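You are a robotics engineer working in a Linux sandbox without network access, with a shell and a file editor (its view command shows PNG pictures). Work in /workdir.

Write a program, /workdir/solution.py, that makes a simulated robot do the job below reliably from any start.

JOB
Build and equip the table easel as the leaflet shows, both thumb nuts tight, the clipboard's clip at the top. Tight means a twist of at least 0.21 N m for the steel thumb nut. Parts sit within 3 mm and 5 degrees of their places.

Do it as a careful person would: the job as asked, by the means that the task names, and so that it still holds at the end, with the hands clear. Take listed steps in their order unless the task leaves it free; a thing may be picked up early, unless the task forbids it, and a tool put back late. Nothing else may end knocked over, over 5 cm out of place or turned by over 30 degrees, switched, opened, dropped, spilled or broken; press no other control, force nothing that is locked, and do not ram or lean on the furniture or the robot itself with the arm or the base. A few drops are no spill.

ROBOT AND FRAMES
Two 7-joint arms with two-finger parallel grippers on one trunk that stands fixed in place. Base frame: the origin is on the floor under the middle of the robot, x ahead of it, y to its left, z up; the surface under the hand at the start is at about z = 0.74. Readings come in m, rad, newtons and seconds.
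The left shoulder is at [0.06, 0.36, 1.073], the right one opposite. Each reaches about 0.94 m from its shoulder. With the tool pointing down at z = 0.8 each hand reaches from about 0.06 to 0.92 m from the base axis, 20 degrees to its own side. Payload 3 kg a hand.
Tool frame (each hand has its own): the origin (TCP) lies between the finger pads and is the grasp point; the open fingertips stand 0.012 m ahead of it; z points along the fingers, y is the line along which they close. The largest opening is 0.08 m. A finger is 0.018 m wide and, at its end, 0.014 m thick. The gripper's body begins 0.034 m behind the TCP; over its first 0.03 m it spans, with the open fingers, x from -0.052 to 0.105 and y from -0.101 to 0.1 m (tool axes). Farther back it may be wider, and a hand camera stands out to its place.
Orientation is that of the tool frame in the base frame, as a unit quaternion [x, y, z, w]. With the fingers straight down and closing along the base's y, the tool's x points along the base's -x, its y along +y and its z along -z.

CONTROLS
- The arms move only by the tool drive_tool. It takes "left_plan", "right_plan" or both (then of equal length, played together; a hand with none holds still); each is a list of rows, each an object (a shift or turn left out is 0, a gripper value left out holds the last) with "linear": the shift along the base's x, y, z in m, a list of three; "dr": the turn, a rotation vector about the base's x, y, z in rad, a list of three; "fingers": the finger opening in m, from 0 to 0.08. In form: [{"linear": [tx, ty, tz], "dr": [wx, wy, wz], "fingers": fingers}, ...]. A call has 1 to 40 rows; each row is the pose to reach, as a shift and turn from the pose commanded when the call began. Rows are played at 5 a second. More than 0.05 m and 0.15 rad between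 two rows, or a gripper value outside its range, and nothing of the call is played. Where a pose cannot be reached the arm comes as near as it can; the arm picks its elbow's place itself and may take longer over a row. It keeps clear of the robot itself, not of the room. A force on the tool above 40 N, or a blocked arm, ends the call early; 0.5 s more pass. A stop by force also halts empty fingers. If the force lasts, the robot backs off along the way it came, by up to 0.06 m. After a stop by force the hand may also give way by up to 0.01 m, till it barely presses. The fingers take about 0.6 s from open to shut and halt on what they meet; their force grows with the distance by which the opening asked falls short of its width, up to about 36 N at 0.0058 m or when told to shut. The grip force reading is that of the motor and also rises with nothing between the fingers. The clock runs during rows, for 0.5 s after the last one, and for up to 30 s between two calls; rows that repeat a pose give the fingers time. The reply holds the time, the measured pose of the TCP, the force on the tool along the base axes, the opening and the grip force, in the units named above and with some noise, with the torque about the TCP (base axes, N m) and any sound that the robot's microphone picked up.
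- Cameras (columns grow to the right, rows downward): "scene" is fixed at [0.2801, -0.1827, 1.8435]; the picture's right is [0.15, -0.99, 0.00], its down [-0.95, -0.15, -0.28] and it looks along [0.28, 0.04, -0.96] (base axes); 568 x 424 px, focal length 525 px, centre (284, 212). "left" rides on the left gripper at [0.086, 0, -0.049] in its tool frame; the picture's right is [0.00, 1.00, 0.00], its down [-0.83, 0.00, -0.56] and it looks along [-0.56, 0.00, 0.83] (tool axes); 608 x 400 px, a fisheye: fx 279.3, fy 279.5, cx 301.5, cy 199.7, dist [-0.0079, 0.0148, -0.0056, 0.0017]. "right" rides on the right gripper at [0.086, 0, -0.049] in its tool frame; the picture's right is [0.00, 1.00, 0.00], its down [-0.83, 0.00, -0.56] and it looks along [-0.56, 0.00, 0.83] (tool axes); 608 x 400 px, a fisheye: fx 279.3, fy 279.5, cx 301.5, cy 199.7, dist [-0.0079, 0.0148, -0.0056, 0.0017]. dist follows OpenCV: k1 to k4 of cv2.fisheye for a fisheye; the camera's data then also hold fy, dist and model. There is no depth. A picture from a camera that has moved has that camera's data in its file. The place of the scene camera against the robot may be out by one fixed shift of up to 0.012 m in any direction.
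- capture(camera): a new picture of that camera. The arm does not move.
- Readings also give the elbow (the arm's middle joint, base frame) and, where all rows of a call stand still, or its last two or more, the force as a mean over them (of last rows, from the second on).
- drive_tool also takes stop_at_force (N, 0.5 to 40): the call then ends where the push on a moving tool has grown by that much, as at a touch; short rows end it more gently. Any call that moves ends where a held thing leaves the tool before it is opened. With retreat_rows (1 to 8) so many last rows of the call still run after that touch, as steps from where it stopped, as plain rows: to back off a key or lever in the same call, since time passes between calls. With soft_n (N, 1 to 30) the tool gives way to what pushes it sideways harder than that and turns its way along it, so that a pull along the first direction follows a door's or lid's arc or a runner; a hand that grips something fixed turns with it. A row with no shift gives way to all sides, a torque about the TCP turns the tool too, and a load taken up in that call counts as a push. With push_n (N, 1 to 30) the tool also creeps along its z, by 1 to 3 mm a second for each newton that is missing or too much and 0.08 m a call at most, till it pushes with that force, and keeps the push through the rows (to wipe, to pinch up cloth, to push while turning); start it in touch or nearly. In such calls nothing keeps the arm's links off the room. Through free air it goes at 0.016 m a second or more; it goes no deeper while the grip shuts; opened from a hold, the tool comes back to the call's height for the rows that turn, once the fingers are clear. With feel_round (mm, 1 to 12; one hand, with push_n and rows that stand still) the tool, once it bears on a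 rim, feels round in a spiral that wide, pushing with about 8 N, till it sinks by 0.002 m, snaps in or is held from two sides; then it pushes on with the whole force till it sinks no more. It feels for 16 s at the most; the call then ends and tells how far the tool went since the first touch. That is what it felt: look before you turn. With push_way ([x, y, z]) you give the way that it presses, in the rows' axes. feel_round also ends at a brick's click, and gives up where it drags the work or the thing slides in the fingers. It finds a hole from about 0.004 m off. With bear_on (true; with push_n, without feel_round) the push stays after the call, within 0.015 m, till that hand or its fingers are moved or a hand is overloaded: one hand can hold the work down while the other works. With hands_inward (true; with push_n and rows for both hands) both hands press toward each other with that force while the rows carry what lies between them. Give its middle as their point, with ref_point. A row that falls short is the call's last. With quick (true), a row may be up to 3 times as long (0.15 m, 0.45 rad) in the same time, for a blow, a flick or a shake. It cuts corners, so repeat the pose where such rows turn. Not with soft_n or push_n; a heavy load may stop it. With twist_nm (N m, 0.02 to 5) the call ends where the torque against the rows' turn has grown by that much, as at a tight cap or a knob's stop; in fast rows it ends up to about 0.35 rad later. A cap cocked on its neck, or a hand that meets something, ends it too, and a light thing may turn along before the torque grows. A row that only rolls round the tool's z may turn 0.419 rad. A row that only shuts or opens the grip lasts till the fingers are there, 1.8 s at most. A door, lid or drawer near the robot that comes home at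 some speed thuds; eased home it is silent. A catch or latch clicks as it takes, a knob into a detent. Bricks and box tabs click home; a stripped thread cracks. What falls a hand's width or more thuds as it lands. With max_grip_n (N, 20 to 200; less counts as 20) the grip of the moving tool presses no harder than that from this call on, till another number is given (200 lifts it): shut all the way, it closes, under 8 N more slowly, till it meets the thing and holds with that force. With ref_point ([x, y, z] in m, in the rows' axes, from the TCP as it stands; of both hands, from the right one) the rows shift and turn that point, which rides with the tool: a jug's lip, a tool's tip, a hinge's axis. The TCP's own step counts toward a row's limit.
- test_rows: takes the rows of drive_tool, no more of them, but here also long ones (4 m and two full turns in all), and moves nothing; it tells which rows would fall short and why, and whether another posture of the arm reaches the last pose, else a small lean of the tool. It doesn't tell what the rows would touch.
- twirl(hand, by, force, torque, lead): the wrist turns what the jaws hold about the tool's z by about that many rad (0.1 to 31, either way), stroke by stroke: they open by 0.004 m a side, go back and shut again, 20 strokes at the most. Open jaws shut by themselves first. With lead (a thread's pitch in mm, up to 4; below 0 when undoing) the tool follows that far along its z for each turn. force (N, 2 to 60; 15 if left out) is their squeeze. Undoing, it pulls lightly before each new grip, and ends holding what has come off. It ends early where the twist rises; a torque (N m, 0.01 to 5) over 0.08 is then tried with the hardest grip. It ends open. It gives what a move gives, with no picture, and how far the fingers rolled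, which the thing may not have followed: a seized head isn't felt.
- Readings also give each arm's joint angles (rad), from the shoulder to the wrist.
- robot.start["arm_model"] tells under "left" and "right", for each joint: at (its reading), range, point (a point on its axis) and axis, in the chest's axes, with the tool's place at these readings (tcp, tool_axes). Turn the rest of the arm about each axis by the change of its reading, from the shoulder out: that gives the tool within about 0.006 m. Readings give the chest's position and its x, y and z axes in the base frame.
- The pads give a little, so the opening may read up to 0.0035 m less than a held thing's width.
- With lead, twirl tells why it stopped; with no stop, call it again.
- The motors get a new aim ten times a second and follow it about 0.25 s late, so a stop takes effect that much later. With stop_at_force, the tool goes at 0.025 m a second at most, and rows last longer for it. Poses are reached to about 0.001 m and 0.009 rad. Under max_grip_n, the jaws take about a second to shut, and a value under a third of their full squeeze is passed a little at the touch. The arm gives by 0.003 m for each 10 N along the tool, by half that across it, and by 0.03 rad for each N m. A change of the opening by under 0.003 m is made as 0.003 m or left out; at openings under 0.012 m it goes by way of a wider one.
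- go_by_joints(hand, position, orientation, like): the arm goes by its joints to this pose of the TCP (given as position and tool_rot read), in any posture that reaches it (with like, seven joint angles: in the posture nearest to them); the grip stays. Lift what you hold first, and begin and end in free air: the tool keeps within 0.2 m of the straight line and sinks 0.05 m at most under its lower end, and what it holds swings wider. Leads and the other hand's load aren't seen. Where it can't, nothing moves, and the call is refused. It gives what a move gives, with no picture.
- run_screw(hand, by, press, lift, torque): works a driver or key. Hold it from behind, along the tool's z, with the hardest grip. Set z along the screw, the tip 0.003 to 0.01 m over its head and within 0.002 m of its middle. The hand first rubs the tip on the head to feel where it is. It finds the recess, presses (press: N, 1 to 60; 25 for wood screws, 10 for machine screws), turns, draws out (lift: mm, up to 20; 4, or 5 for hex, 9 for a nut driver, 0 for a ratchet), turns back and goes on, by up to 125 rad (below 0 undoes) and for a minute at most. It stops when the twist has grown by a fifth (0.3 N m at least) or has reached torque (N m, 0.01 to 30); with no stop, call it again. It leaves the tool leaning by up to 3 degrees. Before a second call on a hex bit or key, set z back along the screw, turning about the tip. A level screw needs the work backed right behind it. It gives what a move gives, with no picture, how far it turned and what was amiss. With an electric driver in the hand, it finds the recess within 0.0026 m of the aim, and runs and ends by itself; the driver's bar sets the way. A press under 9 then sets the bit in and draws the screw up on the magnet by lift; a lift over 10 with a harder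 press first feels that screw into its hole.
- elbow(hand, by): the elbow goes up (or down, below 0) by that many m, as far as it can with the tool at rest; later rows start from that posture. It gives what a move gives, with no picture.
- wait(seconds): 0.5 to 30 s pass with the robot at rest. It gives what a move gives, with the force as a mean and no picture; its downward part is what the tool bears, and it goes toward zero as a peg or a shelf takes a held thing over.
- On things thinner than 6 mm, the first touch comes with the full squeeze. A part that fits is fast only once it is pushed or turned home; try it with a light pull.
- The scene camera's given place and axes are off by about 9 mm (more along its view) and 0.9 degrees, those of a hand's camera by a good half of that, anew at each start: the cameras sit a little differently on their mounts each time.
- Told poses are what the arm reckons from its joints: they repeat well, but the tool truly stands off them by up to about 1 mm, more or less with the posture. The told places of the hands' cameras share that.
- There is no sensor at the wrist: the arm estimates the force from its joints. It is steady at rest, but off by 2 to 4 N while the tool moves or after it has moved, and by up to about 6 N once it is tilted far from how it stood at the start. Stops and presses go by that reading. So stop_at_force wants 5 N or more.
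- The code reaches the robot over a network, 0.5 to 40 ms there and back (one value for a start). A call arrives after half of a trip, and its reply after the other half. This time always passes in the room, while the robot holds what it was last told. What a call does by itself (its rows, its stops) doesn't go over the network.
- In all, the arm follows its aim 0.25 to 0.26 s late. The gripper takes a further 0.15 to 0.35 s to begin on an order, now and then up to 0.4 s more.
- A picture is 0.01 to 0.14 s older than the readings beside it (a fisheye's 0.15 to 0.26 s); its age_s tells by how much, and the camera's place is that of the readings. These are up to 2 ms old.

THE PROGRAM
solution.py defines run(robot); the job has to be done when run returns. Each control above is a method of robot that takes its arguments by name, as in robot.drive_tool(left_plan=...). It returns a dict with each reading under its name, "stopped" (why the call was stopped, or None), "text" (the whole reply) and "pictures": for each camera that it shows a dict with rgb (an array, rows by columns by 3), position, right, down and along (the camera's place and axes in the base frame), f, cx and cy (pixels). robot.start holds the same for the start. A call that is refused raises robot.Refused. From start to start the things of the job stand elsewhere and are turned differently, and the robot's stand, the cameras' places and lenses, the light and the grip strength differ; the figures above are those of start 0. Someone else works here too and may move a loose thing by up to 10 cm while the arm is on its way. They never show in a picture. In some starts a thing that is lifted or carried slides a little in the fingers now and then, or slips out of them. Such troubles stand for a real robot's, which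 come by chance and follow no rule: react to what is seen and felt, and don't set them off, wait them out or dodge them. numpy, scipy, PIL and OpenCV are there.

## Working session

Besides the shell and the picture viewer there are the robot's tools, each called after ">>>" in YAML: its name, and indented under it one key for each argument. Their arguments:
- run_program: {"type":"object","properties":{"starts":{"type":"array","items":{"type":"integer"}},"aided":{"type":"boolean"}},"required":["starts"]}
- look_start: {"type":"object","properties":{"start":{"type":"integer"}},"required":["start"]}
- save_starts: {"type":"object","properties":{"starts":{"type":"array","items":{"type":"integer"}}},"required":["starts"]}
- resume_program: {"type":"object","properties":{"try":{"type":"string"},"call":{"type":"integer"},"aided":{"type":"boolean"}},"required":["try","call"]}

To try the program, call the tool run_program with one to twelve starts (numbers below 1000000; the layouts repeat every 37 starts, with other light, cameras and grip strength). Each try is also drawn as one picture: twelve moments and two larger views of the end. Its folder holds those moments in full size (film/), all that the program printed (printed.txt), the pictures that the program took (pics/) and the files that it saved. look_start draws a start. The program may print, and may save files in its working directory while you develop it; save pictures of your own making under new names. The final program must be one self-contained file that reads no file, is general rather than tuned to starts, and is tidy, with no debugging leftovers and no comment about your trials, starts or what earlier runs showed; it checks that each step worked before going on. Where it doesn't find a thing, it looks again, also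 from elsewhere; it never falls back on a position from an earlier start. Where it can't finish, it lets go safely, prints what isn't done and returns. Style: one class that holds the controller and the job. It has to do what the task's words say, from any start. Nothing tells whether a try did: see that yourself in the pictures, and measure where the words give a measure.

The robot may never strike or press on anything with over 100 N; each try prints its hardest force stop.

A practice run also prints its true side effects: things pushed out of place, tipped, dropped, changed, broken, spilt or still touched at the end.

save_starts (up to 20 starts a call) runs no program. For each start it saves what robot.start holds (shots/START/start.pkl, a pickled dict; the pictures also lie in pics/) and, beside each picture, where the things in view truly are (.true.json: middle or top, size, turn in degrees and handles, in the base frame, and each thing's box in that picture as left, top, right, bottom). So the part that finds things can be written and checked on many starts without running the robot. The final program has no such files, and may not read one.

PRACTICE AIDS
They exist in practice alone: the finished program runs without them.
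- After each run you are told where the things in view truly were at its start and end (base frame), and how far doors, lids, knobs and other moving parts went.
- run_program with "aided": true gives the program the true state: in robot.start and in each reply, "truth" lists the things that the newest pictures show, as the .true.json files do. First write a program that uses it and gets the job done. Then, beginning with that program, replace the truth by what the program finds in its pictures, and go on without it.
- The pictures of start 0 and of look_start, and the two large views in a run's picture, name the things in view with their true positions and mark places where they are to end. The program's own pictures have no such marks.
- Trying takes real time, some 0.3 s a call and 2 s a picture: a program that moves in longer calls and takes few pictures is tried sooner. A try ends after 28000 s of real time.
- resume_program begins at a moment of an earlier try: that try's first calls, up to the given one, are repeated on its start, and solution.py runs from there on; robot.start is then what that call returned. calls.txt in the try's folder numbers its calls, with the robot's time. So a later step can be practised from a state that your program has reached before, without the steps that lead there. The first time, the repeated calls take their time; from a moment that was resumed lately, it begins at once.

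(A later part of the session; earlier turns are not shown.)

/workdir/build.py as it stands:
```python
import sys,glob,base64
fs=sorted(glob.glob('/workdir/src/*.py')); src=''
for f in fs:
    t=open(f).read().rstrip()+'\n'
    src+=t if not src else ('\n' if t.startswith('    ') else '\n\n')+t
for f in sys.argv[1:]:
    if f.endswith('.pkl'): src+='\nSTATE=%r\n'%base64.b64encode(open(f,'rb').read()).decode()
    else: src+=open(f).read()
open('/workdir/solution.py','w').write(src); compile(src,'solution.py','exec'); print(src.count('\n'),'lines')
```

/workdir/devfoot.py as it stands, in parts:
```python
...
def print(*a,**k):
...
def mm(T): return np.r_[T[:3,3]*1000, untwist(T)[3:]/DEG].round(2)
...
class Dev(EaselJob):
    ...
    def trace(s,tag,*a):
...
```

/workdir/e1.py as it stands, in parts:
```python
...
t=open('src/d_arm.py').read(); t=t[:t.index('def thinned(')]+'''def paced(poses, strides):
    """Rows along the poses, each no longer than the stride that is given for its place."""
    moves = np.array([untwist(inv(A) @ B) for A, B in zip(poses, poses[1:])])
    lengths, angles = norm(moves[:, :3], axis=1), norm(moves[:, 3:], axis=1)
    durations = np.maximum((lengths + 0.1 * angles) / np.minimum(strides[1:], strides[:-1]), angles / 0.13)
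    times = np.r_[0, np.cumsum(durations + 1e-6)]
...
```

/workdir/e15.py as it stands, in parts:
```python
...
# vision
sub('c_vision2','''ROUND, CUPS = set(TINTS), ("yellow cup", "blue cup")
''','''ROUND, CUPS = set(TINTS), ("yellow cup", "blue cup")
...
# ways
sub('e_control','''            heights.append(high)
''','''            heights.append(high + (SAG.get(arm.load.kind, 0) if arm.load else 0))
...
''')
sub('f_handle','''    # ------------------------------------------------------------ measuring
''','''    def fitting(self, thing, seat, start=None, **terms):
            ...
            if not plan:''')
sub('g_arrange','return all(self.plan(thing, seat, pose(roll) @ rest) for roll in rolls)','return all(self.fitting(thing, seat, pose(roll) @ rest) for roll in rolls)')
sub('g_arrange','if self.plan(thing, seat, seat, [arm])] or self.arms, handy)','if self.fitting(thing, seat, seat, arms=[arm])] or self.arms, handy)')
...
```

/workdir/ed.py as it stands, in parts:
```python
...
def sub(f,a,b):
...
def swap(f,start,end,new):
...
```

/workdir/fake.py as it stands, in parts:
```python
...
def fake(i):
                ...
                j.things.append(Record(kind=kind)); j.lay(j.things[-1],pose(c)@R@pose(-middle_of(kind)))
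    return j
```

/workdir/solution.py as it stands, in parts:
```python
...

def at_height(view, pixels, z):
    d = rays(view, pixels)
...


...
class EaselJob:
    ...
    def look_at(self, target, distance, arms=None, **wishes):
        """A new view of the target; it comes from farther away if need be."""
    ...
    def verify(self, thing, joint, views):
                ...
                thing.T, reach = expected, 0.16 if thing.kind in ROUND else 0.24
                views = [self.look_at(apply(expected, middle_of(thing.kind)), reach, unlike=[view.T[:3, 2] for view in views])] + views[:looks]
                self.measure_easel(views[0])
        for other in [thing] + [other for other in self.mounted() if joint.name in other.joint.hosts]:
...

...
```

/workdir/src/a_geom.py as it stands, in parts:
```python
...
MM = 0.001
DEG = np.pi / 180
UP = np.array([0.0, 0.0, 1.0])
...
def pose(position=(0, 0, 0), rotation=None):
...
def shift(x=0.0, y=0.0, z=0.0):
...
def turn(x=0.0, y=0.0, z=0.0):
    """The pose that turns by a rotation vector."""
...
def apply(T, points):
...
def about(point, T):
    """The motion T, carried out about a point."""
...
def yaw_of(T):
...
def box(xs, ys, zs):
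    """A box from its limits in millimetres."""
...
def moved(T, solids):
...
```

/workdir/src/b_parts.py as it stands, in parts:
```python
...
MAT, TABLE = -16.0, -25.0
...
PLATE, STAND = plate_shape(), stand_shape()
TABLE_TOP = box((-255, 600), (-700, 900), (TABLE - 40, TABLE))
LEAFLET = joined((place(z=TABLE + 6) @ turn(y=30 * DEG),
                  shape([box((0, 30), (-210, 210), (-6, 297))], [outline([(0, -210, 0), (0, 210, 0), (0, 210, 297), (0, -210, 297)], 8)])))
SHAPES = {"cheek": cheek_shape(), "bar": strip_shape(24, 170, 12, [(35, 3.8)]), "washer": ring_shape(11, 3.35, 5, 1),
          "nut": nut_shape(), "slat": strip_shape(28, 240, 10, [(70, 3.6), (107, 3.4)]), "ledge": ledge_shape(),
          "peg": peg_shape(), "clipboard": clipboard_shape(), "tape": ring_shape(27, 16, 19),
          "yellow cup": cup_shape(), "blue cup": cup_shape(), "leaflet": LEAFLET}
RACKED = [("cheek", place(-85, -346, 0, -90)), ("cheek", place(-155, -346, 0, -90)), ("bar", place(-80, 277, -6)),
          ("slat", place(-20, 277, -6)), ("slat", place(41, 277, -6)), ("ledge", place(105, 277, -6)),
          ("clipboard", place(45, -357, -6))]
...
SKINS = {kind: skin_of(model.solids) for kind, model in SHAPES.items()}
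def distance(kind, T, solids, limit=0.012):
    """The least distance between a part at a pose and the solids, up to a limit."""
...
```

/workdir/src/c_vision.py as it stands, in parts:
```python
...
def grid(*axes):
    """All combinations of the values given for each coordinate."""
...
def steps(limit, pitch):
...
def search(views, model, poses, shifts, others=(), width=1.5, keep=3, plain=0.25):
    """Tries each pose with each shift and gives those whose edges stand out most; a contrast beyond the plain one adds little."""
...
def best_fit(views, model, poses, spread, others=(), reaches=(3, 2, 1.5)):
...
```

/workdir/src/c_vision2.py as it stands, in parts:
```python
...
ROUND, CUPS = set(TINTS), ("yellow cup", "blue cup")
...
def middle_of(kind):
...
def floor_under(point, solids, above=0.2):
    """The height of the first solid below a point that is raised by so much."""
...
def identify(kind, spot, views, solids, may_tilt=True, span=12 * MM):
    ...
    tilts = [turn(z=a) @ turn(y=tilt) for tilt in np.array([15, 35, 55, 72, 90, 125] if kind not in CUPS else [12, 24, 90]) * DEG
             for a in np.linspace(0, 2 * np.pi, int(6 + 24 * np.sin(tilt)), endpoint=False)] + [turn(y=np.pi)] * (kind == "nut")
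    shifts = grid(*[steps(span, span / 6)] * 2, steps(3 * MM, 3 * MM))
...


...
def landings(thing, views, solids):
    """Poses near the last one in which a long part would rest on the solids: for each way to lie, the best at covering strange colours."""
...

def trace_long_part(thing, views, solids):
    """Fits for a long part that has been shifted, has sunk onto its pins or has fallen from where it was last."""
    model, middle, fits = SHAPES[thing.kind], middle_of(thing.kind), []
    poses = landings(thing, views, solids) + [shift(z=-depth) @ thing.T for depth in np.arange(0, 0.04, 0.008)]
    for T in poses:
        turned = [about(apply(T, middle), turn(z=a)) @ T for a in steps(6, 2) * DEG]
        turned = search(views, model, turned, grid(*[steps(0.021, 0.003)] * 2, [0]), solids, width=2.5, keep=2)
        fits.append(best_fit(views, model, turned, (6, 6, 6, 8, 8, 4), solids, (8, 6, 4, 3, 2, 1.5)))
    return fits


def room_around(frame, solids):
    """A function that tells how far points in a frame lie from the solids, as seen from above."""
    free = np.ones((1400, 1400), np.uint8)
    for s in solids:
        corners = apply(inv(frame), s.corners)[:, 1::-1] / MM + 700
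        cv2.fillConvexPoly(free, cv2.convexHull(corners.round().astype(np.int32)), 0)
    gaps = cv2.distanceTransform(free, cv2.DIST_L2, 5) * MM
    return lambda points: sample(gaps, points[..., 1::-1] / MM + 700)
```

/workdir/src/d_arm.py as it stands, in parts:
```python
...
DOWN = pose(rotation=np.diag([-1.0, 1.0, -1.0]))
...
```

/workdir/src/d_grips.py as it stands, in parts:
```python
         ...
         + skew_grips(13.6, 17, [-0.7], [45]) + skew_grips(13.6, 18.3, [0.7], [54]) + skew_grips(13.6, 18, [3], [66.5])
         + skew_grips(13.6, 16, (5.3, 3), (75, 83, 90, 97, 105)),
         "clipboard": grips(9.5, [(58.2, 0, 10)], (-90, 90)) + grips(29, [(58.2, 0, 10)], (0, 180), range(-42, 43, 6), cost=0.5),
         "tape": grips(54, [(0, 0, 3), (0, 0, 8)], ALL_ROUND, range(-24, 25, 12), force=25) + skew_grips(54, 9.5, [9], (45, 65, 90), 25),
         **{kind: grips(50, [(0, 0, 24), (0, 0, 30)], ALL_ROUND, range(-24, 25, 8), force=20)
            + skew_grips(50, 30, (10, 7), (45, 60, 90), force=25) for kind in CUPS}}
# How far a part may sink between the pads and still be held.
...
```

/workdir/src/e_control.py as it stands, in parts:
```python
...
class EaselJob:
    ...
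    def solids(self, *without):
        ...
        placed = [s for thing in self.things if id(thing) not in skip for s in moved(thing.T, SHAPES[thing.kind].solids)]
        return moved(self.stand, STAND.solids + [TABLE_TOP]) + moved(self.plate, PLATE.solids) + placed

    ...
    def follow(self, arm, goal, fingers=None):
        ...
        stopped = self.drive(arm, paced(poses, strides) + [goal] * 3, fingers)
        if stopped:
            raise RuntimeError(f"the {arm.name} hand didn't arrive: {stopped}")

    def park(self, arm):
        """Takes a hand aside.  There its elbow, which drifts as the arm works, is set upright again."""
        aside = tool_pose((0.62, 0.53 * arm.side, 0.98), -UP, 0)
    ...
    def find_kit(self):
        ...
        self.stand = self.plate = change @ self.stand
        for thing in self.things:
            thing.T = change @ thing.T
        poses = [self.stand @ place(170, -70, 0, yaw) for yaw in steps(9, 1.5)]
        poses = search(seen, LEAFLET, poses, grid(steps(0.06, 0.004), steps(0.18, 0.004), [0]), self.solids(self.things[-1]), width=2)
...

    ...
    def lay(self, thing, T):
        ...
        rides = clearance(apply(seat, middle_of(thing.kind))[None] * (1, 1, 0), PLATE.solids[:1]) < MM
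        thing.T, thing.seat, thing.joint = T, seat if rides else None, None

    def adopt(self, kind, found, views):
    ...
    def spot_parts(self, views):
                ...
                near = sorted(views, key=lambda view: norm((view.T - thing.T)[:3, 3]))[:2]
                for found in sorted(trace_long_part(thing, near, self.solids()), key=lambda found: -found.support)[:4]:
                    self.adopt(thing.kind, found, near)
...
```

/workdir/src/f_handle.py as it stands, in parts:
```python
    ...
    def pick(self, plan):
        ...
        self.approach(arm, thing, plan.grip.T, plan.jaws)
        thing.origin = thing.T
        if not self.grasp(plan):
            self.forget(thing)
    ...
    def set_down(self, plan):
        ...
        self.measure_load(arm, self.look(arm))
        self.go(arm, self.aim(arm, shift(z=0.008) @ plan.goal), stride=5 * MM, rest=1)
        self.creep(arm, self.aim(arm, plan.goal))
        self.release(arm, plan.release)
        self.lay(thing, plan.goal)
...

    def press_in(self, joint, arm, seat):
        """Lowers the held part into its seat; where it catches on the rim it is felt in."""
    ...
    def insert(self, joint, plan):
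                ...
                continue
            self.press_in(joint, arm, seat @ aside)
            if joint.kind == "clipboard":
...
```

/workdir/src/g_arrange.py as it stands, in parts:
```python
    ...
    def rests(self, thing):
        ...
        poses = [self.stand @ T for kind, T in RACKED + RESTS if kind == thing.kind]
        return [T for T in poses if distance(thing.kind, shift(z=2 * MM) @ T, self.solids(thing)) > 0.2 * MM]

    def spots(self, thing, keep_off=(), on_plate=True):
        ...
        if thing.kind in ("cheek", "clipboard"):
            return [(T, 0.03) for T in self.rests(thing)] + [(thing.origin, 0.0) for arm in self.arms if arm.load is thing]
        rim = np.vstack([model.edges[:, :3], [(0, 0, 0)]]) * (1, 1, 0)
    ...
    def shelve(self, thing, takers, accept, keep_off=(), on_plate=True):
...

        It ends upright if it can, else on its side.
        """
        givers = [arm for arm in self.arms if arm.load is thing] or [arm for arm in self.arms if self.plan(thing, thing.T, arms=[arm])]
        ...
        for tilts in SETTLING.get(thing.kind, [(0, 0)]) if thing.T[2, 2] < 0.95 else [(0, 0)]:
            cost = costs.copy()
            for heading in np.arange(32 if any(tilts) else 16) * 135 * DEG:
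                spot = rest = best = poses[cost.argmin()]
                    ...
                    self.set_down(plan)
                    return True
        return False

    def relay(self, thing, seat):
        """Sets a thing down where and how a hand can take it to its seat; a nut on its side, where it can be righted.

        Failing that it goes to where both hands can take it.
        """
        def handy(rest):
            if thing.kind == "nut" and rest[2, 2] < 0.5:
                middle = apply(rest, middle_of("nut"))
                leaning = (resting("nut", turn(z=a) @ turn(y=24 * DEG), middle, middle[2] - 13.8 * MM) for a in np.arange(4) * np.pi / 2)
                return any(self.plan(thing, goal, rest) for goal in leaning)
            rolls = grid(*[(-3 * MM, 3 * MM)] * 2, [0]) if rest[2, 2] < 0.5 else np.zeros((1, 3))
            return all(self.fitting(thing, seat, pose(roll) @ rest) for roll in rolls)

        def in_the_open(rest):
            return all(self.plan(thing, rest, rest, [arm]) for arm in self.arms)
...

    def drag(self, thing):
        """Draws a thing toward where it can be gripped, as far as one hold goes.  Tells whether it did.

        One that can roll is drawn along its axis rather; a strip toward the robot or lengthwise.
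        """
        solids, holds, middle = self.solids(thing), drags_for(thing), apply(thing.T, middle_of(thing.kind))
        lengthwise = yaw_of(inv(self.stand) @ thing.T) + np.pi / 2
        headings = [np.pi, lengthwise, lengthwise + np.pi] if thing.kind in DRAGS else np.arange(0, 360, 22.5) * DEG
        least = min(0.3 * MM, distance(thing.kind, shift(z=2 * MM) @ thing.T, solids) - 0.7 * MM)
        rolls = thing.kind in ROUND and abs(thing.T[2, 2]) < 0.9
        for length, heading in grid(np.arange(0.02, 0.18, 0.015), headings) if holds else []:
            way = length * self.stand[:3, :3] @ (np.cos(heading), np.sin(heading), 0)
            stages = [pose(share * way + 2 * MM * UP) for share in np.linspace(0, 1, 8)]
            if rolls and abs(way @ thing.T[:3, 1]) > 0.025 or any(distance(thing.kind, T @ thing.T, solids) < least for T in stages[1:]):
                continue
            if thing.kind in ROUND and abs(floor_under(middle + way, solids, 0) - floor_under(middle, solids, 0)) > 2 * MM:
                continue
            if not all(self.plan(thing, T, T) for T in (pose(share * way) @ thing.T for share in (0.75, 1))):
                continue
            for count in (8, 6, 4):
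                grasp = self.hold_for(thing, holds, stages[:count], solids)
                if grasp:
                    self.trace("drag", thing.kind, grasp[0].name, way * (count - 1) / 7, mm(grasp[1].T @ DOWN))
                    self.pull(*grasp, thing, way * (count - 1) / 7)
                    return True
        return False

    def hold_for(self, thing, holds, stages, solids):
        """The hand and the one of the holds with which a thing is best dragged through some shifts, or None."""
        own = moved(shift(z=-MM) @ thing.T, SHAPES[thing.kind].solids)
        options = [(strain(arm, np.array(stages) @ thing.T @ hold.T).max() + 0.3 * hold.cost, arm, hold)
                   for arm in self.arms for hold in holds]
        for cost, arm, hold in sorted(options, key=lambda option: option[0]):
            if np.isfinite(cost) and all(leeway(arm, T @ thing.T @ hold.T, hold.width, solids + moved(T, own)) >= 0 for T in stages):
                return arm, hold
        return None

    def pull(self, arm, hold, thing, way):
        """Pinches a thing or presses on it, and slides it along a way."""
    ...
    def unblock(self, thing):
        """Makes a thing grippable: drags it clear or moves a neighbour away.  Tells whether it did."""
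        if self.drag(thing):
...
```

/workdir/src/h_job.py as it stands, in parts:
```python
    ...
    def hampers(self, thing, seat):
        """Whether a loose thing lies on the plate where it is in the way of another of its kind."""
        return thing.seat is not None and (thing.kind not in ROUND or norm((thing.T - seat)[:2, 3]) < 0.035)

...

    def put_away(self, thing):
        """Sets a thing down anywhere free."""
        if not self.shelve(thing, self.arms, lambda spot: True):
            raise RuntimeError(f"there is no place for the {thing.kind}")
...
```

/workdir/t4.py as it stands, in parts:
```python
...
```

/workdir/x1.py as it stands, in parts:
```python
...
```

```bash
cd /workdir; cat ed.py; cat > e16.py <<'E'
from ed import *
# room
sub('b_parts','''TABLE_TOP = box((-255, 600), (-700, 900), (TABLE - 40, TABLE))
''','''# The table top, the wall at its right end and the smock.
ROOM = [box((-255, 600), (-765, 900), (TABLE - 40, TABLE)), box((-600, 600), (-800, -765), (TABLE, 700)),
        box((100, 310), (470, 640), (TABLE, TABLE + 70))]
''')
sub('e_control','STAND.solids + [TABLE_TOP]','STAND.solids + ROOM')
# origin
sub('e_control','''        thing.T, thing.seat, thing.joint = T, seat if rides else None, None
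''','''        thing.T, thing.origin, thing.seat, thing.joint = T, T, seat if rides else None, None
''')
sub('e_control','''        for thing in self.things:
            thing.T = change @ thing.T
''','''        for thing in self.things:
            self.lay(thing, change @ thing.T)
''')
sub('f_handle','''        thing.origin = thing.T
''','')
swap('c_vision2','def trace_long_part','def room_around','''def trace_long_part(thing, views, solids):
    """Fits for a long part that has been shifted, has sunk onto its pins, or has fallen back or from where it was last; the best first."""
    model, middle = SHAPES[thing.kind], middle_of(thing.kind)

    def settle(T, turns, shifts):
        poses = search(views, model, [about(apply(T, middle), R) @ T for R in turns], shifts, solids, width=2.5, keep=2)
        return best_fit(views, model, poses, (6, 6, 6, 8, 8, 4), solids, (8, 6, 4, 3, 2, 1.5))

    poses = landings(thing, views, solids) + [shift(z=-depth) @ thing.T for depth in np.arange(0, 0.04, 0.008)] + [thing.origin]
    fits = [settle(T, [turn(z=a) for a in steps(6, 2) * DEG], grid(*[steps(0.021, 0.003)] * 2, [0])) for T in poses]
    tilts = [turn(*angles) for angles in grid(*[steps(9, 3) * DEG] * 2)]
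    for _ in range(2):
        fits.sort(key=lambda found: -found.support)
        fits[:3] = [max(found, settle(found.T, tilts, grid(*[steps(0.012, 0.003)] * 3)), key=lambda one: one.support) for found in fits[:3]]
    return sorted(fits, key=lambda found: -found.support)


''')
sub('e_control','''sorted(trace_long_part(thing, near, self.solids()), key=lambda found: -found.support)[:4]''','''trace_long_part(thing, near, self.solids())[:4]''')
# blocked
sub('e_control','''        if stopped:
            raise RuntimeError(f"the {arm.name} hand didn't arrive: {stopped}")
''','''        if stopped:
            passed = poses[:np.argmin([norm(T - arm.tool) for T in poses]) + 1]
            self.go(arm, passed[-5:][0], stride=0.01)
            raise RuntimeError(f"the {arm.name} hand didn't arrive: {stopped}")
''')
# grips
sub('d_grips','''            + skew_grips(50, 30, (10, 7), (45, 60, 90), force=25) for kind in CUPS}}''','''            + skew_grips(50, 30, (10, 7), (45, 60, 90), force=25) + skew_grips(50, 17, (10, 7), (90, 110, 130), force=25) for kind in CUPS}}''')
sub('d_grips','''         + skew_grips(13.6, 16, (5.3, 3), (75, 83, 90, 97, 105)),''','''         + skew_grips(13.6, 16, (5.3, 3), (75, 83, 90, 97, 105))
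         + reframed(overturned("peg"), grips(13.6, [(0, 0, 2)], ALL_ROUND, (-50, 50), back=5)),''')
sub('c_vision2','''[turn(y=np.pi)] * (kind == "nut")''','''[turn(y=np.pi)] * (kind in ("nut", "peg"))''')
# edge
sub('g_arrange','''        It ends upright if it can, else on its side.
''','''        It ends upright if it can; else on its side, and then away from the table's edge.
''')
sub('g_arrange','''            cost = costs.copy()
''','''            cost = costs + 25 * any(tilts) * np.maximum(-0.15 - (inv(self.stand) @ poses)[:, 0, 3], 0)
''')
# dig out
sub('g_arrange','''                return True
        return False

    def stand_up(''','''                return True
        return self.dig_out(thing)

    def dig_out(self, thing):
        """Takes the latest parts off again, till a thing that has fallen among them can be moved away.  Tells whether it was."""
        parts = [part for joint in JOINTS for part in self.mounted(joint.name)]
        if thing.seat is None or not parts or parts[-1].joint.name in self.tight or not self.plan(thing, thing.T, without=parts):
            return False
        for _ in JOINTS:
            if self.plan(thing, thing.T):
                self.put_away(thing, on_plate=False)
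                return True
            if not self.drag(thing) and parts and parts[-1].joint.name not in self.tight:
                self.put_away(parts.pop(), on_plate=False)
        raise RuntimeError(f"the {thing.kind} can't be got at")

    def stand_up(''')
sub('g_arrange','''Makes a thing grippable: drags it clear or moves a neighbour away.''','''Makes a thing grippable: drags it clear or moves its neighbours away.''')
sub('h_job','''    def put_away(self, thing):
        """Sets a thing down anywhere free."""
        if not self.shelve(thing, self.arms, lambda spot: True):''','''    def put_away(self, thing, on_plate=True):
        """Sets a thing down anywhere free."""
        if not self.shelve(thing, self.arms, lambda spot: True, on_plate=on_plate):''')
sub('h_job','''        """Whether a loose thing lies on the plate where it is in the way of another of its kind."""
        return thing.seat is not None and (thing.kind not in ROUND or norm((thing.T - seat)[:2, 3]) < 0.035)''','''        """Whether a loose thing lies on the plate where it is in the way of another of its kind, or would be shut in by it."""
        return thing.seat is not None and (thing.kind not in ROUND or norm((thing.T - seat)[:2, 3]) < 0.035 or not self.plan(thing, thing.T))''')
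E
python e16.py; python build.py devfoot.py x1.py; python - <<'E'
import re
s=open('/workdir/st.py').read()
if 'origin' not in s:
    s=s.replace("    return j\n","    for t in j.things+j.lost: t.origin=getattr(t,'origin',t.T)\n    for a in j.arms: a.aimed=a.tool\n    return j\n",1); open('/workdir/st.py','w').write(s)
E
head -20 fake.py; python t1.py 036_start22 83 85 87 2>&1 | tail -9; python t1.py 036_start30 399 401 403 2>&1 | tail -9
```

```text
def _p(f): return '/workdir/src/'+f+('' if f.endswith('.py') else '.py')
def sub(f,a,b):
    s=open(_p(f)).read(); assert s.count(a)==1,(f,s.count(a),a); open(_p(f),'w').write(s.replace(a,b))
def swap(f,start,end,new):
    s=open(_p(f)).read(); a=s.index(start); b=s.index(end,a+1) if end else len(s)
    open(_p(f),'w').write(s[:a]+new+s[b:])
2492 lines
import glob,time,pickle
exec(compile('\n\n'.join(open(f).read().rstrip()+'\n' for f in sorted(glob.glob('/workdir/src/*.py'))),'all','exec'))
from tab import truth
np.set_printoptions(precision=2,suppress=True,linewidth=200)
def mm(T): return np.r_[T[:3,3]*1000, untwist(T)[3:]/DEG].round(1)
NAMES={'washer':'washer','nut':'nut','peg':'peg','tape':'tape','yellow':'yellow cup','blue':'blue cup'}
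def fake(i):
    st=pickle.load(open(f'/workdir/shots/{i}/start.pkl','rb'))
    j=EaselJob(Record(start=st)); T=truth(i); le=[t for t in T if 'ledge' in t['name']][0]
    j.stand=j.plate=pose(np.array(le['centre'])-[.105,.277,.008])
    j.things=[Record(kind=k,T=j.stand@A,seat=None, joint=None) for k,A in RACKED+[('leaflet',place(165,-70))]]
    for t in T:
        for k,kind in NAMES.items():
            if k in t['name']:
                c=np.array(t['centre']); l=apply(inv(j.stand),c)
                R=turn(y=-t['tilt']*DEG) if l[0]<-0.205 or t['tilt']>80 else turn(x=-t['tilt']*DEG)
                if kind=='peg' and t['tilt']>80: R=turn(y=np.pi/2)
                if kind=='nut' and i==9: R=turn(z=39*DEG)@R
                j.things.append(Record(kind=kind)); j.lay(j.things[-1],pose(c)@R@pose(-middle_of(kind)))
    return j
[([0.785, -0.057, 0.802], 0), ([0.62, -0.486, 0.802], 0)]
[85] cpu 8.004083115
   0.9 196 [-156.6 -346.6   -1.4   -0.1   -0.2  -90.1] [ 619.74 -483.54  799.33]
   0.69 96 [-152.7 -407.    20.5    3.1   -2.9  -88.8] [ 621.63 -544.19  821.05]
   0.49 99 [-165.2 -317.3   17.    -0.4   -3.1  -84.2] [ 611.07 -452.94  818.02]
[87] cpu 7.9110601759999994
   0.91 217 [-156.  -347.6   -0.8   -0.2   -0.5  -90. ] [ 620.28 -484.34  799.91]
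   0.91 217 [-156.  -347.7   -0.8   -0.2   -0.5  -90. ] [ 620.27 -484.4   799.91]
   0.54 128 [-162.9 -279.8   47.7   -0.7   -1.3  -86.7] [ 613.64 -416.05  848.59]
[([0.586, -0.11, 0.846], 27)]
[401] cpu 7.163234105000001
   0.71 162 [-33.9 -83.   71.4   0.  -27.6  -0.6] [ 586.16 -110.29  846.19]
   0.46 89 [-22.6 -12.3  81.1  -1.9 -17.9  -0.6] [599.27 -39.19 856.64]
   0.36 69 [-22.5  -8.6  82.9  -3.7 -18.8   0.6] [599.11 -35.14 858.42]
[403] cpu 7.664931096999998
   0.68 155 [-35.  -85.9  74.4  -1.4 -27.2  -0.7] [ 585.09 -112.88  849.21]
   0.68 154 [-35.  -85.9  74.4  -1.4 -27.2  -0.7] [ 585.09 -112.87  849.18]
   0.43 96 [-17.7 -39.7  85.4   0.8  -6.7  -0.6] [606.42 -67.1  861.46]
```

```bash
cd /workdir; (timeout 280 python t4.py 036_start11 596 3 > v/o1.txt 2>&1; timeout 280 python t4.py 036_start19 625 3 > v/o2.txt 2>&1 ) & (timeout 280 python t4.py 036_start10 332 7 > v/o3.txt 2>&1; timeout 280 python t4.py 036_start34 337 7 > v/o4.txt 2>&1); wait; for i in 1 2 3 4; do echo "-- $i"; tail -8 v/o$i.txt | cut -c1-330; done
```

```text
-- 1
yellow cup 14.4 ['shelve yellow cup l [-122  274    8] tilt [ 127.    0. -127.]']
yellow cup 11.9 []
blue cup 21.4 []
-- 2
yellow cup 21.6 ['shelve yellow cup r [-121 -435    8] tilt [ 69.  69. -69.]']
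yellow cup 6.7 []
blue cup 8.1 ['shelve blue cup l [-169  250  -16]']
-- 3
-- 4
right peg 39.1 ['shelve peg l [ 41 172 -16]', 'shelve ledge l [-154   21  -16]', 'drag peg l [-32. -13.]', 'shelve peg l [-55 186  -9] tilt [ 69.  69. -69.]']
ledge 10.7 ['shelve peg l [ -5 280  -9] tilt [-127.    0.  127.]']
ledge 15.0 []
left peg 12.0 ['shelve peg r [-137  112   -9] tilt [-127.    0.  127.]']
left peg 12.7 ['shelve peg up r [-148 -425    0]']
left peg 10.5 []
right peg 9.9 []
```

```bash
cd /workdir; cat > e17.py <<'E'
from ed import *
swap('g_arrange','    def drag(self, thing):','    def pull(self','''    def drag(self, thing):
        """Draws a thing toward where it can be gripped, as far as one hold goes.  Tells whether it did.

        One that can roll is drawn along its axis rather; a strip toward the robot or lengthwise.
        """
        solids, middle = self.solids(thing), apply(thing.T, middle_of(thing.kind))
        holds = list(self.holds_through(thing, [(arm, hold) for arm in self.arms for hold in drags_for(thing)], [np.eye(4)]))
        lengthwise = yaw_of(inv(self.stand) @ thing.T) + np.pi / 2
        headings = [np.pi, lengthwise, lengthwise + np.pi] if thing.kind in DRAGS else np.arange(0, 360, 22.5) * DEG
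        least = min(0.3 * MM, distance(thing.kind, shift(z=2 * MM) @ thing.T, solids) - 0.7 * MM)
        rolls = thing.kind in ROUND and abs(thing.T[2, 2]) < 0.9
        for length, heading in grid(np.arange(0.02, 0.18, 0.015), headings) if holds else []:
            way = length * self.stand[:3, :3] @ (np.cos(heading), np.sin(heading), 0)
            stages = [pose(share * way + 2 * MM * UP) for share in np.linspace(0, 1, 8)]
            if rolls and abs(way @ thing.T[:3, 1]) > 0.025 or any(distance(thing.kind, T @ thing.T, solids) < least for T in stages[1:]):
                continue
            if thing.kind in ROUND and abs(floor_under(middle + way, solids, 0) - floor_under(middle, solids, 0)) > 2 * MM:
                continue
            if not all(self.plan(thing, T, T) for T in (pose(share * way) @ thing.T for share in (0.75, 1))):
                continue
            for count in (8, 6, 4):
                for arm, hold in self.holds_through(thing, holds, stages[:count]):
                    self.trace("drag", thing.kind, arm.name, way * (count - 1) / 7, mm(hold.T @ DOWN))
                    self.pull(arm, hold, thing, way * (count - 1) / 7)
                    return True
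        return False

    def holds_through(self, thing, holds, stages):
        """Yields those pairs of a hand and a hold with which a thing can be dragged through some shifts, the best first."""
        solids, own = self.solids(thing), moved(shift(z=-MM) @ thing.T, SHAPES[thing.kind].solids)
        costs = [strain(arm, np.array(stages) @ thing.T @ hold.T).max() + 0.3 * hold.cost for arm, hold in holds]
        for i in np.argsort(costs)[:np.isfinite(costs).sum()]:
            arm, hold = holds[i]
            if all(leeway(arm, T @ thing.T @ hold.T, hold.width, solids + moved(T, own)) >= 0 for T in stages[::-1]):
                yield arm, hold

''')
sub('g_arrange','drags_for(thing)], [np.eye(4)]))','drags_for(thing)], [shift(z=2 * MM)]))')
E
python e17.py; (timeout 500 python -u t4.py 036_start10 332 7 > v/o3.txt 2>&1 ) & (timeout 500 python -u t4.py 036_start5 179 7 > v/o4.txt 2>&1); wait; for i in 3 4; do echo "-- $i"; tail -8 v/o$i.txt | cut -c1-430; done
```

```text
-- 3
right peg 69.4 ['shelve peg l [ 41 172 -16]', 'shelve ledge l [-68 271  -6]', 'shelve slat l [ 98 271  -6]', 'shelve slat l [-10 271  -6]', 'drag peg r [ -0. -35.]', 'shelve peg r [-141  -54   -9] tilt [-101.   42.  101.]']
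trouble the right hand has no free way
middle slat 22.2 ['shelve peg r [-151   66   -9] tilt [ 69.  69. -69.]']
middle slat 0.4 ['shelve peg r [-141 -102   -9] tilt [-101.   42.  101.]']
middle slat 23.7 []
top slat 22.1 []
ledge 28.9 ['shelve peg r [  91 -214   -9] tilt [ 35.  85. -35.]']
ledge 22.4 ['shelve peg up r [-148 -425    0]']
-- 4
trouble there is no place for the cheek
left washer 36.9 ['shelve bar l [-72 259  -6]']
clamp bar 8.6 []
trouble there is no place for the cheek
left washer 36.1 ['shelve bar l [-72 259  -6]']
clamp bar 8.2 []
trouble there is no place for the cheek
left washer 34.7 ['shelve bar l [-72 259  -6]']
```

```bash
cd /workdir; cat > e18.py <<'E'
from ed import *
sub('g_arrange','25 * any(tilts) * np.maximum','25 * (tilts[0] > 90) * np.maximum')
sub('g_arrange','''It ends upright if it can; else on its side, and then away from the table's edge.''','''It ends upright if it can, else on its side.  If it has to topple there, it is kept away from the table's edge.''')
E
python e18.py; cat > q8.py <<'E'
from st import *
j=load('036_start5',179)
c=j.mounted('right cheek')[0]
print(len(j.rests(c)),[ (t.kind,mm(inv(j.stand)@t.T)[:3]) for t in j.things if not t.joint])
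for k,T in RACKED[:2]: print([round(1000*distance('cheek',shift(z=z*MM)@j.stand@T,j.solids(c)),1) for z in (2,13)])
E
python q8.py; grep -n "def skin_of" -A14 src/a_geom.py
```

```text
0 [('slat', array([-20., 277.,  -6.])), ('slat', array([ 41., 277.,  -6.])), ('ledge', array([105., 277.,  -6.])), ('clipboard', array([  45., -357.,   -6.])), ('leaflet', array([179.9,  77.1,  -0.2])), ('tape', array([-193.7,  182.6,  -15.5])), ('nut', array([-160.8,  -60.2,  -15.7])), ('yellow cup', array([-159.7,  279.8,  -15.3])), ('peg', array([-194.9, -249.7,  -15.4])), ('peg', array([-205. , -177.2,  -15.4])), ('blue cup', array([-159.6,  419.5,  -17.9])), ('nut', array([-169.4,   -7.8,  -15.5])), ('washer', array([31.7,  4.8,  0.9]))]
[np.float64(-7.8), np.float64(2.0)]
[np.float64(-7.8), np.float64(2.0)]
154:def skin_of(solids, pitch=8 * MM):
155-    """Points spread over the solids' surfaces."""
156-    points = []
157-    for s in solids:
158-        pairs = {pair for face in ConvexHull(s.corners).simplices for pair in itertools.combinations(sorted(face), 2)}
159-        for a, b in (s.corners[list(pair)] for pair in pairs):
160-            points += list(np.linspace(a, b, int(norm(b - a) / pitch) + 2))
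161-    return np.unique(np.round(points, 4), axis=0)
162-
163-
164-def shape(solids, edges, rods=()):
165-    """A model: convex solids, edge samples and rods (frame, radius, z from, z to), seen by their flanks."""
166-    return Record(solids=list(solids), edges=np.vstack(edges), rods=list(rods))
167-
168-
```

```bash
cd /workdir; cat > e19.py <<'E'
from ed import *
sub('g_arrange','''        return [T for T in poses if distance(thing.kind, shift(z=2 * MM) @ T, self.solids(thing)) > 0.2 * MM]''','''        lift = shift(z=2 * MM - SKINS[thing.kind][:, 2].min())
        return [T for T in poses if distance(thing.kind, lift @ T, self.solids(thing)) > 0.2 * MM]''')
sub('g_arrange','''[(T, 0.03) for T in self.rests(thing)] + [(thing.origin, 0.0) for arm in self.arms if arm.load is thing]''','''[(T, 0.03) for T in self.rests(thing)] + [(thing.origin, 0.03 * (thing.origin[2, 2] > 0.99)) for arm in self.arms if arm.load is thing]''')
sub('f_handle','def press_in(self, joint, arm, seat):','def press_in(self, arm, seat):')
sub('f_handle','self.press_in(joint, arm, seat @ aside)','self.press_in(arm, seat @ aside)')
sub('f_handle','''        self.go(arm, self.aim(arm, shift(z=0.008) @ plan.goal), stride=5 * MM, rest=1)
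        self.creep(arm, self.aim(arm, plan.goal))
''','''        if thing.kind == "cheek":
            self.press_in(arm, plan.goal)
        else:
            self.go(arm, self.aim(arm, shift(z=0.008) @ plan.goal), stride=5 * MM, rest=1)
            self.creep(arm, self.aim(arm, plan.goal))
''')
E
python e19.py; timeout 400 python -u t4.py 036_start5 179 5 2>&1 | cut -c1-300
```

```text
right washer 69.3 ['shelve washer r [-87 176 -16]', 'shelve bar l [-72 259  -6]', 'shelve cheek r [ -85 -346    0]', 'shelve washer r [-183   56  -16]']
right cheek 10.5 []
clamp bar 9.6 []
left washer 11.8 []
right washer 10.5 []
```

```bash
cd /workdir; python - <<'E'
from ed import *
sub('g_arrange','''            return [(T, 0.03) for T in self.rests(thing)] + [(thing.origin, 0.03 * (thing.origin[2, 2] > 0.99)) for arm in self.arms if arm.load is thing]''','''            back = [(thing.origin, 0.05 * (thing.origin[2, 2] > 0.99)) for arm in self.arms if arm.load is thing]
            return back + [(T, 0.03) for T in self.rests(thing)]''')
s=open('build.py').read()
s=s.replace("for f in sys.argv[1:]:","""if len(sys.argv)==1:
    src=src.replace('    def trace(self, *items):\\n        pass\\n\\n','')
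    src=''.join(l for l in src.splitlines(True) if not l.lstrip().startswith('self.trace('))
    assert 'trace(' not in src.replace('trace_long',''), 'trace left'
for f in sys.argv[1:]:""")
open('build.py','w').write(s)
E
python build.py; awk 'length>140{print FILENAME": "FNR": "length}' solution.py; python -m pyflakes solution.py 2>&1 | head; head -30 solution.py; grep -n "mm(\|robot.last" solution.py
```

```text
2364 lines
solution.py: 1620: 143
solution.py: 2234: 141
python3.13: No module named pyflakes
"""Builds and equips the table easel of the leaflet.

Parts are located by fitting their edge models to the hand cameras' pictures.  Before each
joint the held part and its seat are measured in the same picture, then the part is lowered
under a force limit and the result is checked.  Lengths are in metres, poses are 4 x 4 matrices.
"""
import contextlib
import itertools
from types import SimpleNamespace as Record

import cv2
import numpy as np
from numpy.linalg import inv, norm
from scipy import ndimage
from scipy.spatial import ConvexHull
from scipy.spatial.transform import Rotation

MM = 0.001
DEG = np.pi / 180
UP = np.array([0.0, 0.0, 1.0])
LABELS = itertools.count()


# ---------------------------------------------------------------- poses

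def pose(position=(0, 0, 0), rotation=None):
    T = np.eye(4)
    T[:3, 3] = position
    if rotation is not None:
        T[:3, :3] = rotation
```

```bash
cd /workdir; python - <<'E'
from ed import *
sub('f_handle','''                views = [self.look_at(apply(expected, middle_of(thing.kind)), reach, unlike=[view.T[:3, 2] for view in views])] + views[:looks]
''','''                middle = apply(expected, middle_of(thing.kind))
                views = [self.look_at(middle, reach, unlike=[view.T[:3, 2] for view in views])] + views[:looks]
''')
sub('h_job','''        return thing.seat is not None and (thing.kind not in ROUND or norm((thing.T - seat)[:2, 3]) < 0.035 or not self.plan(thing, thing.T))''','''        if thing.seat is None:
            return False
        return thing.kind not in ROUND or norm((thing.T - seat)[:2, 3]) < 0.035 or not self.plan(thing, thing.T)''')
E
python build.py; awk 'length>140{print FILENAME": "FNR": "length}' solution.py
cat > lint.py <<'E'
import ast,builtins,collections
src=open('/workdir/solution.py').read(); t=ast.parse(src)
names=collections.Counter(n.id for n in ast.walk(t) if isinstance(n,ast.Name) and isinstance(n.ctx,ast.Load))
attrs=collections.Counter(n.attr for n in ast.walk(t) if isinstance(n,ast.Attribute) and isinstance(n.ctx,ast.Load))
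top=set(dir(builtins))
for n in t.body:
    if isinstance(n,(ast.FunctionDef,ast.ClassDef)): top.add(n.name)
    elif isinstance(n,(ast.Import,ast.ImportFrom)): top|={a.asname or a.name for a in n.names}
    else: top|={x.id for x in ast.walk(n) if isinstance(x,ast.Name) and isinstance(x.ctx,ast.Store)}
print('unused top',[x for x in top-set(dir(builtins)) if not names[x]])
cls=[n for n in t.body if isinstance(n,ast.ClassDef)][0]
meth={f.name for f in cls.body if isinstance(f,ast.FunctionDef)}
print('unused methods',[m for m in meth if not attrs[m] and m!='__init__'])
own={n.attr for n in ast.walk(cls) if isinstance(n,ast.Attribute) and isinstance(n.ctx,ast.Store)}|meth
print('unknown self.',{n.attr for n in ast.walk(cls) if isinstance(n,ast.Attribute) and isinstance(n.value,ast.Name) and n.value.id=='self'}-own)
for f in [n for n in t.body+cls.body if isinstance(n,ast.FunctionDef)]:
    st={x.id for x in ast.walk(f) if isinstance(x,ast.Name) and isinstance(x.ctx,ast.Store)}|{x.arg for x in ast.walk(f) if isinstance(x,ast.arg)}|{x.name for x in ast.walk(f) if isinstance(x,(ast.FunctionDef,ast.ExceptHandler)) and x is not f}
    ld={x.id for x in ast.walk(f) if isinstance(x,ast.Name) and isinstance(x.ctx,ast.Load)}
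    if ld-st-top: print('undefined',f.name,ld-st-top)
    if st-ld-{'_','self',None}: print('unused',f.name,st-ld-{'_','self',None})
E
python lint.py; (timeout 500 python dry.py 9 > v/o1.txt 2>&1 & timeout 500 python dry.py 21 > v/o2.txt 2>&1; wait); cut -c1-900 v/o1.txt v/o2.txt
```

```text
2367 lines
unused top ['at_height', 'run']
unused methods []
unknown self. set()
unused put_away {'spot'}
9 [675. -77.]
The easel is built and equipped.
   t=950 cpu=217 shelve nut l [-172  -73  -13] tilt [ 0. 24.  0.]
21 [825.  23.]
The easel is built and equipped.
   t=1297 cpu=245 PLATE [-80. -30.  40.]; shelve peg r [-199 -104  -16]; shelve washer l [-97  45   0]; shelve nut l [-94  96   0]; by r [ -40 -164    4] 0.18; PLATE [-120.   15.   60.]; shelve washer r [-148   50    0]; shelve tape l [-143  228  -16]; by r [ 10 -70  57] 0.051; shelve washer r [-158  -33    0]; PLATE [0. 0. 0.]; by l [10 70 57] 0.077; drag slat l [-20.   0.]; drag ledge l [-79.   0.]; PLATE [-35.  -55.   -2.5]; by r [ -40 -164    5] 0.066; shelve tape l [-179   48  -16]; PLATE [0. 0. 0.]; by r [ -40 -164    5] 0.066; shelve yellow cup l [-169   46  -16]; shelve blue cup l [-169   46  -16]
```

```bash
cd /workdir; python - <<'E'
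import re,glob
for f in glob.glob('src/*.py'):
    s=open(f).read()
    if 'def at_height' in s:
        a=s.index('def at_height'); b=s.index('\ndef ',a)+1; print(s[a:b]); open(f,'w').write(s[:a]+s[b:])
E
python build.py; python lint.py; cp solution.py final_v1.py; cp -r src src_bak12
```

```text
def at_height(view, pixels, z):
    d = rays(view, pixels)
    return view.T[:3, 3] + d * ((z - view.T[2, 3]) / np.minimum(d[..., 2], -1e-6))[..., None]



2362 lines
unused top ['run']
unused methods []
unknown self. set()
unused put_away {'spot'}
```

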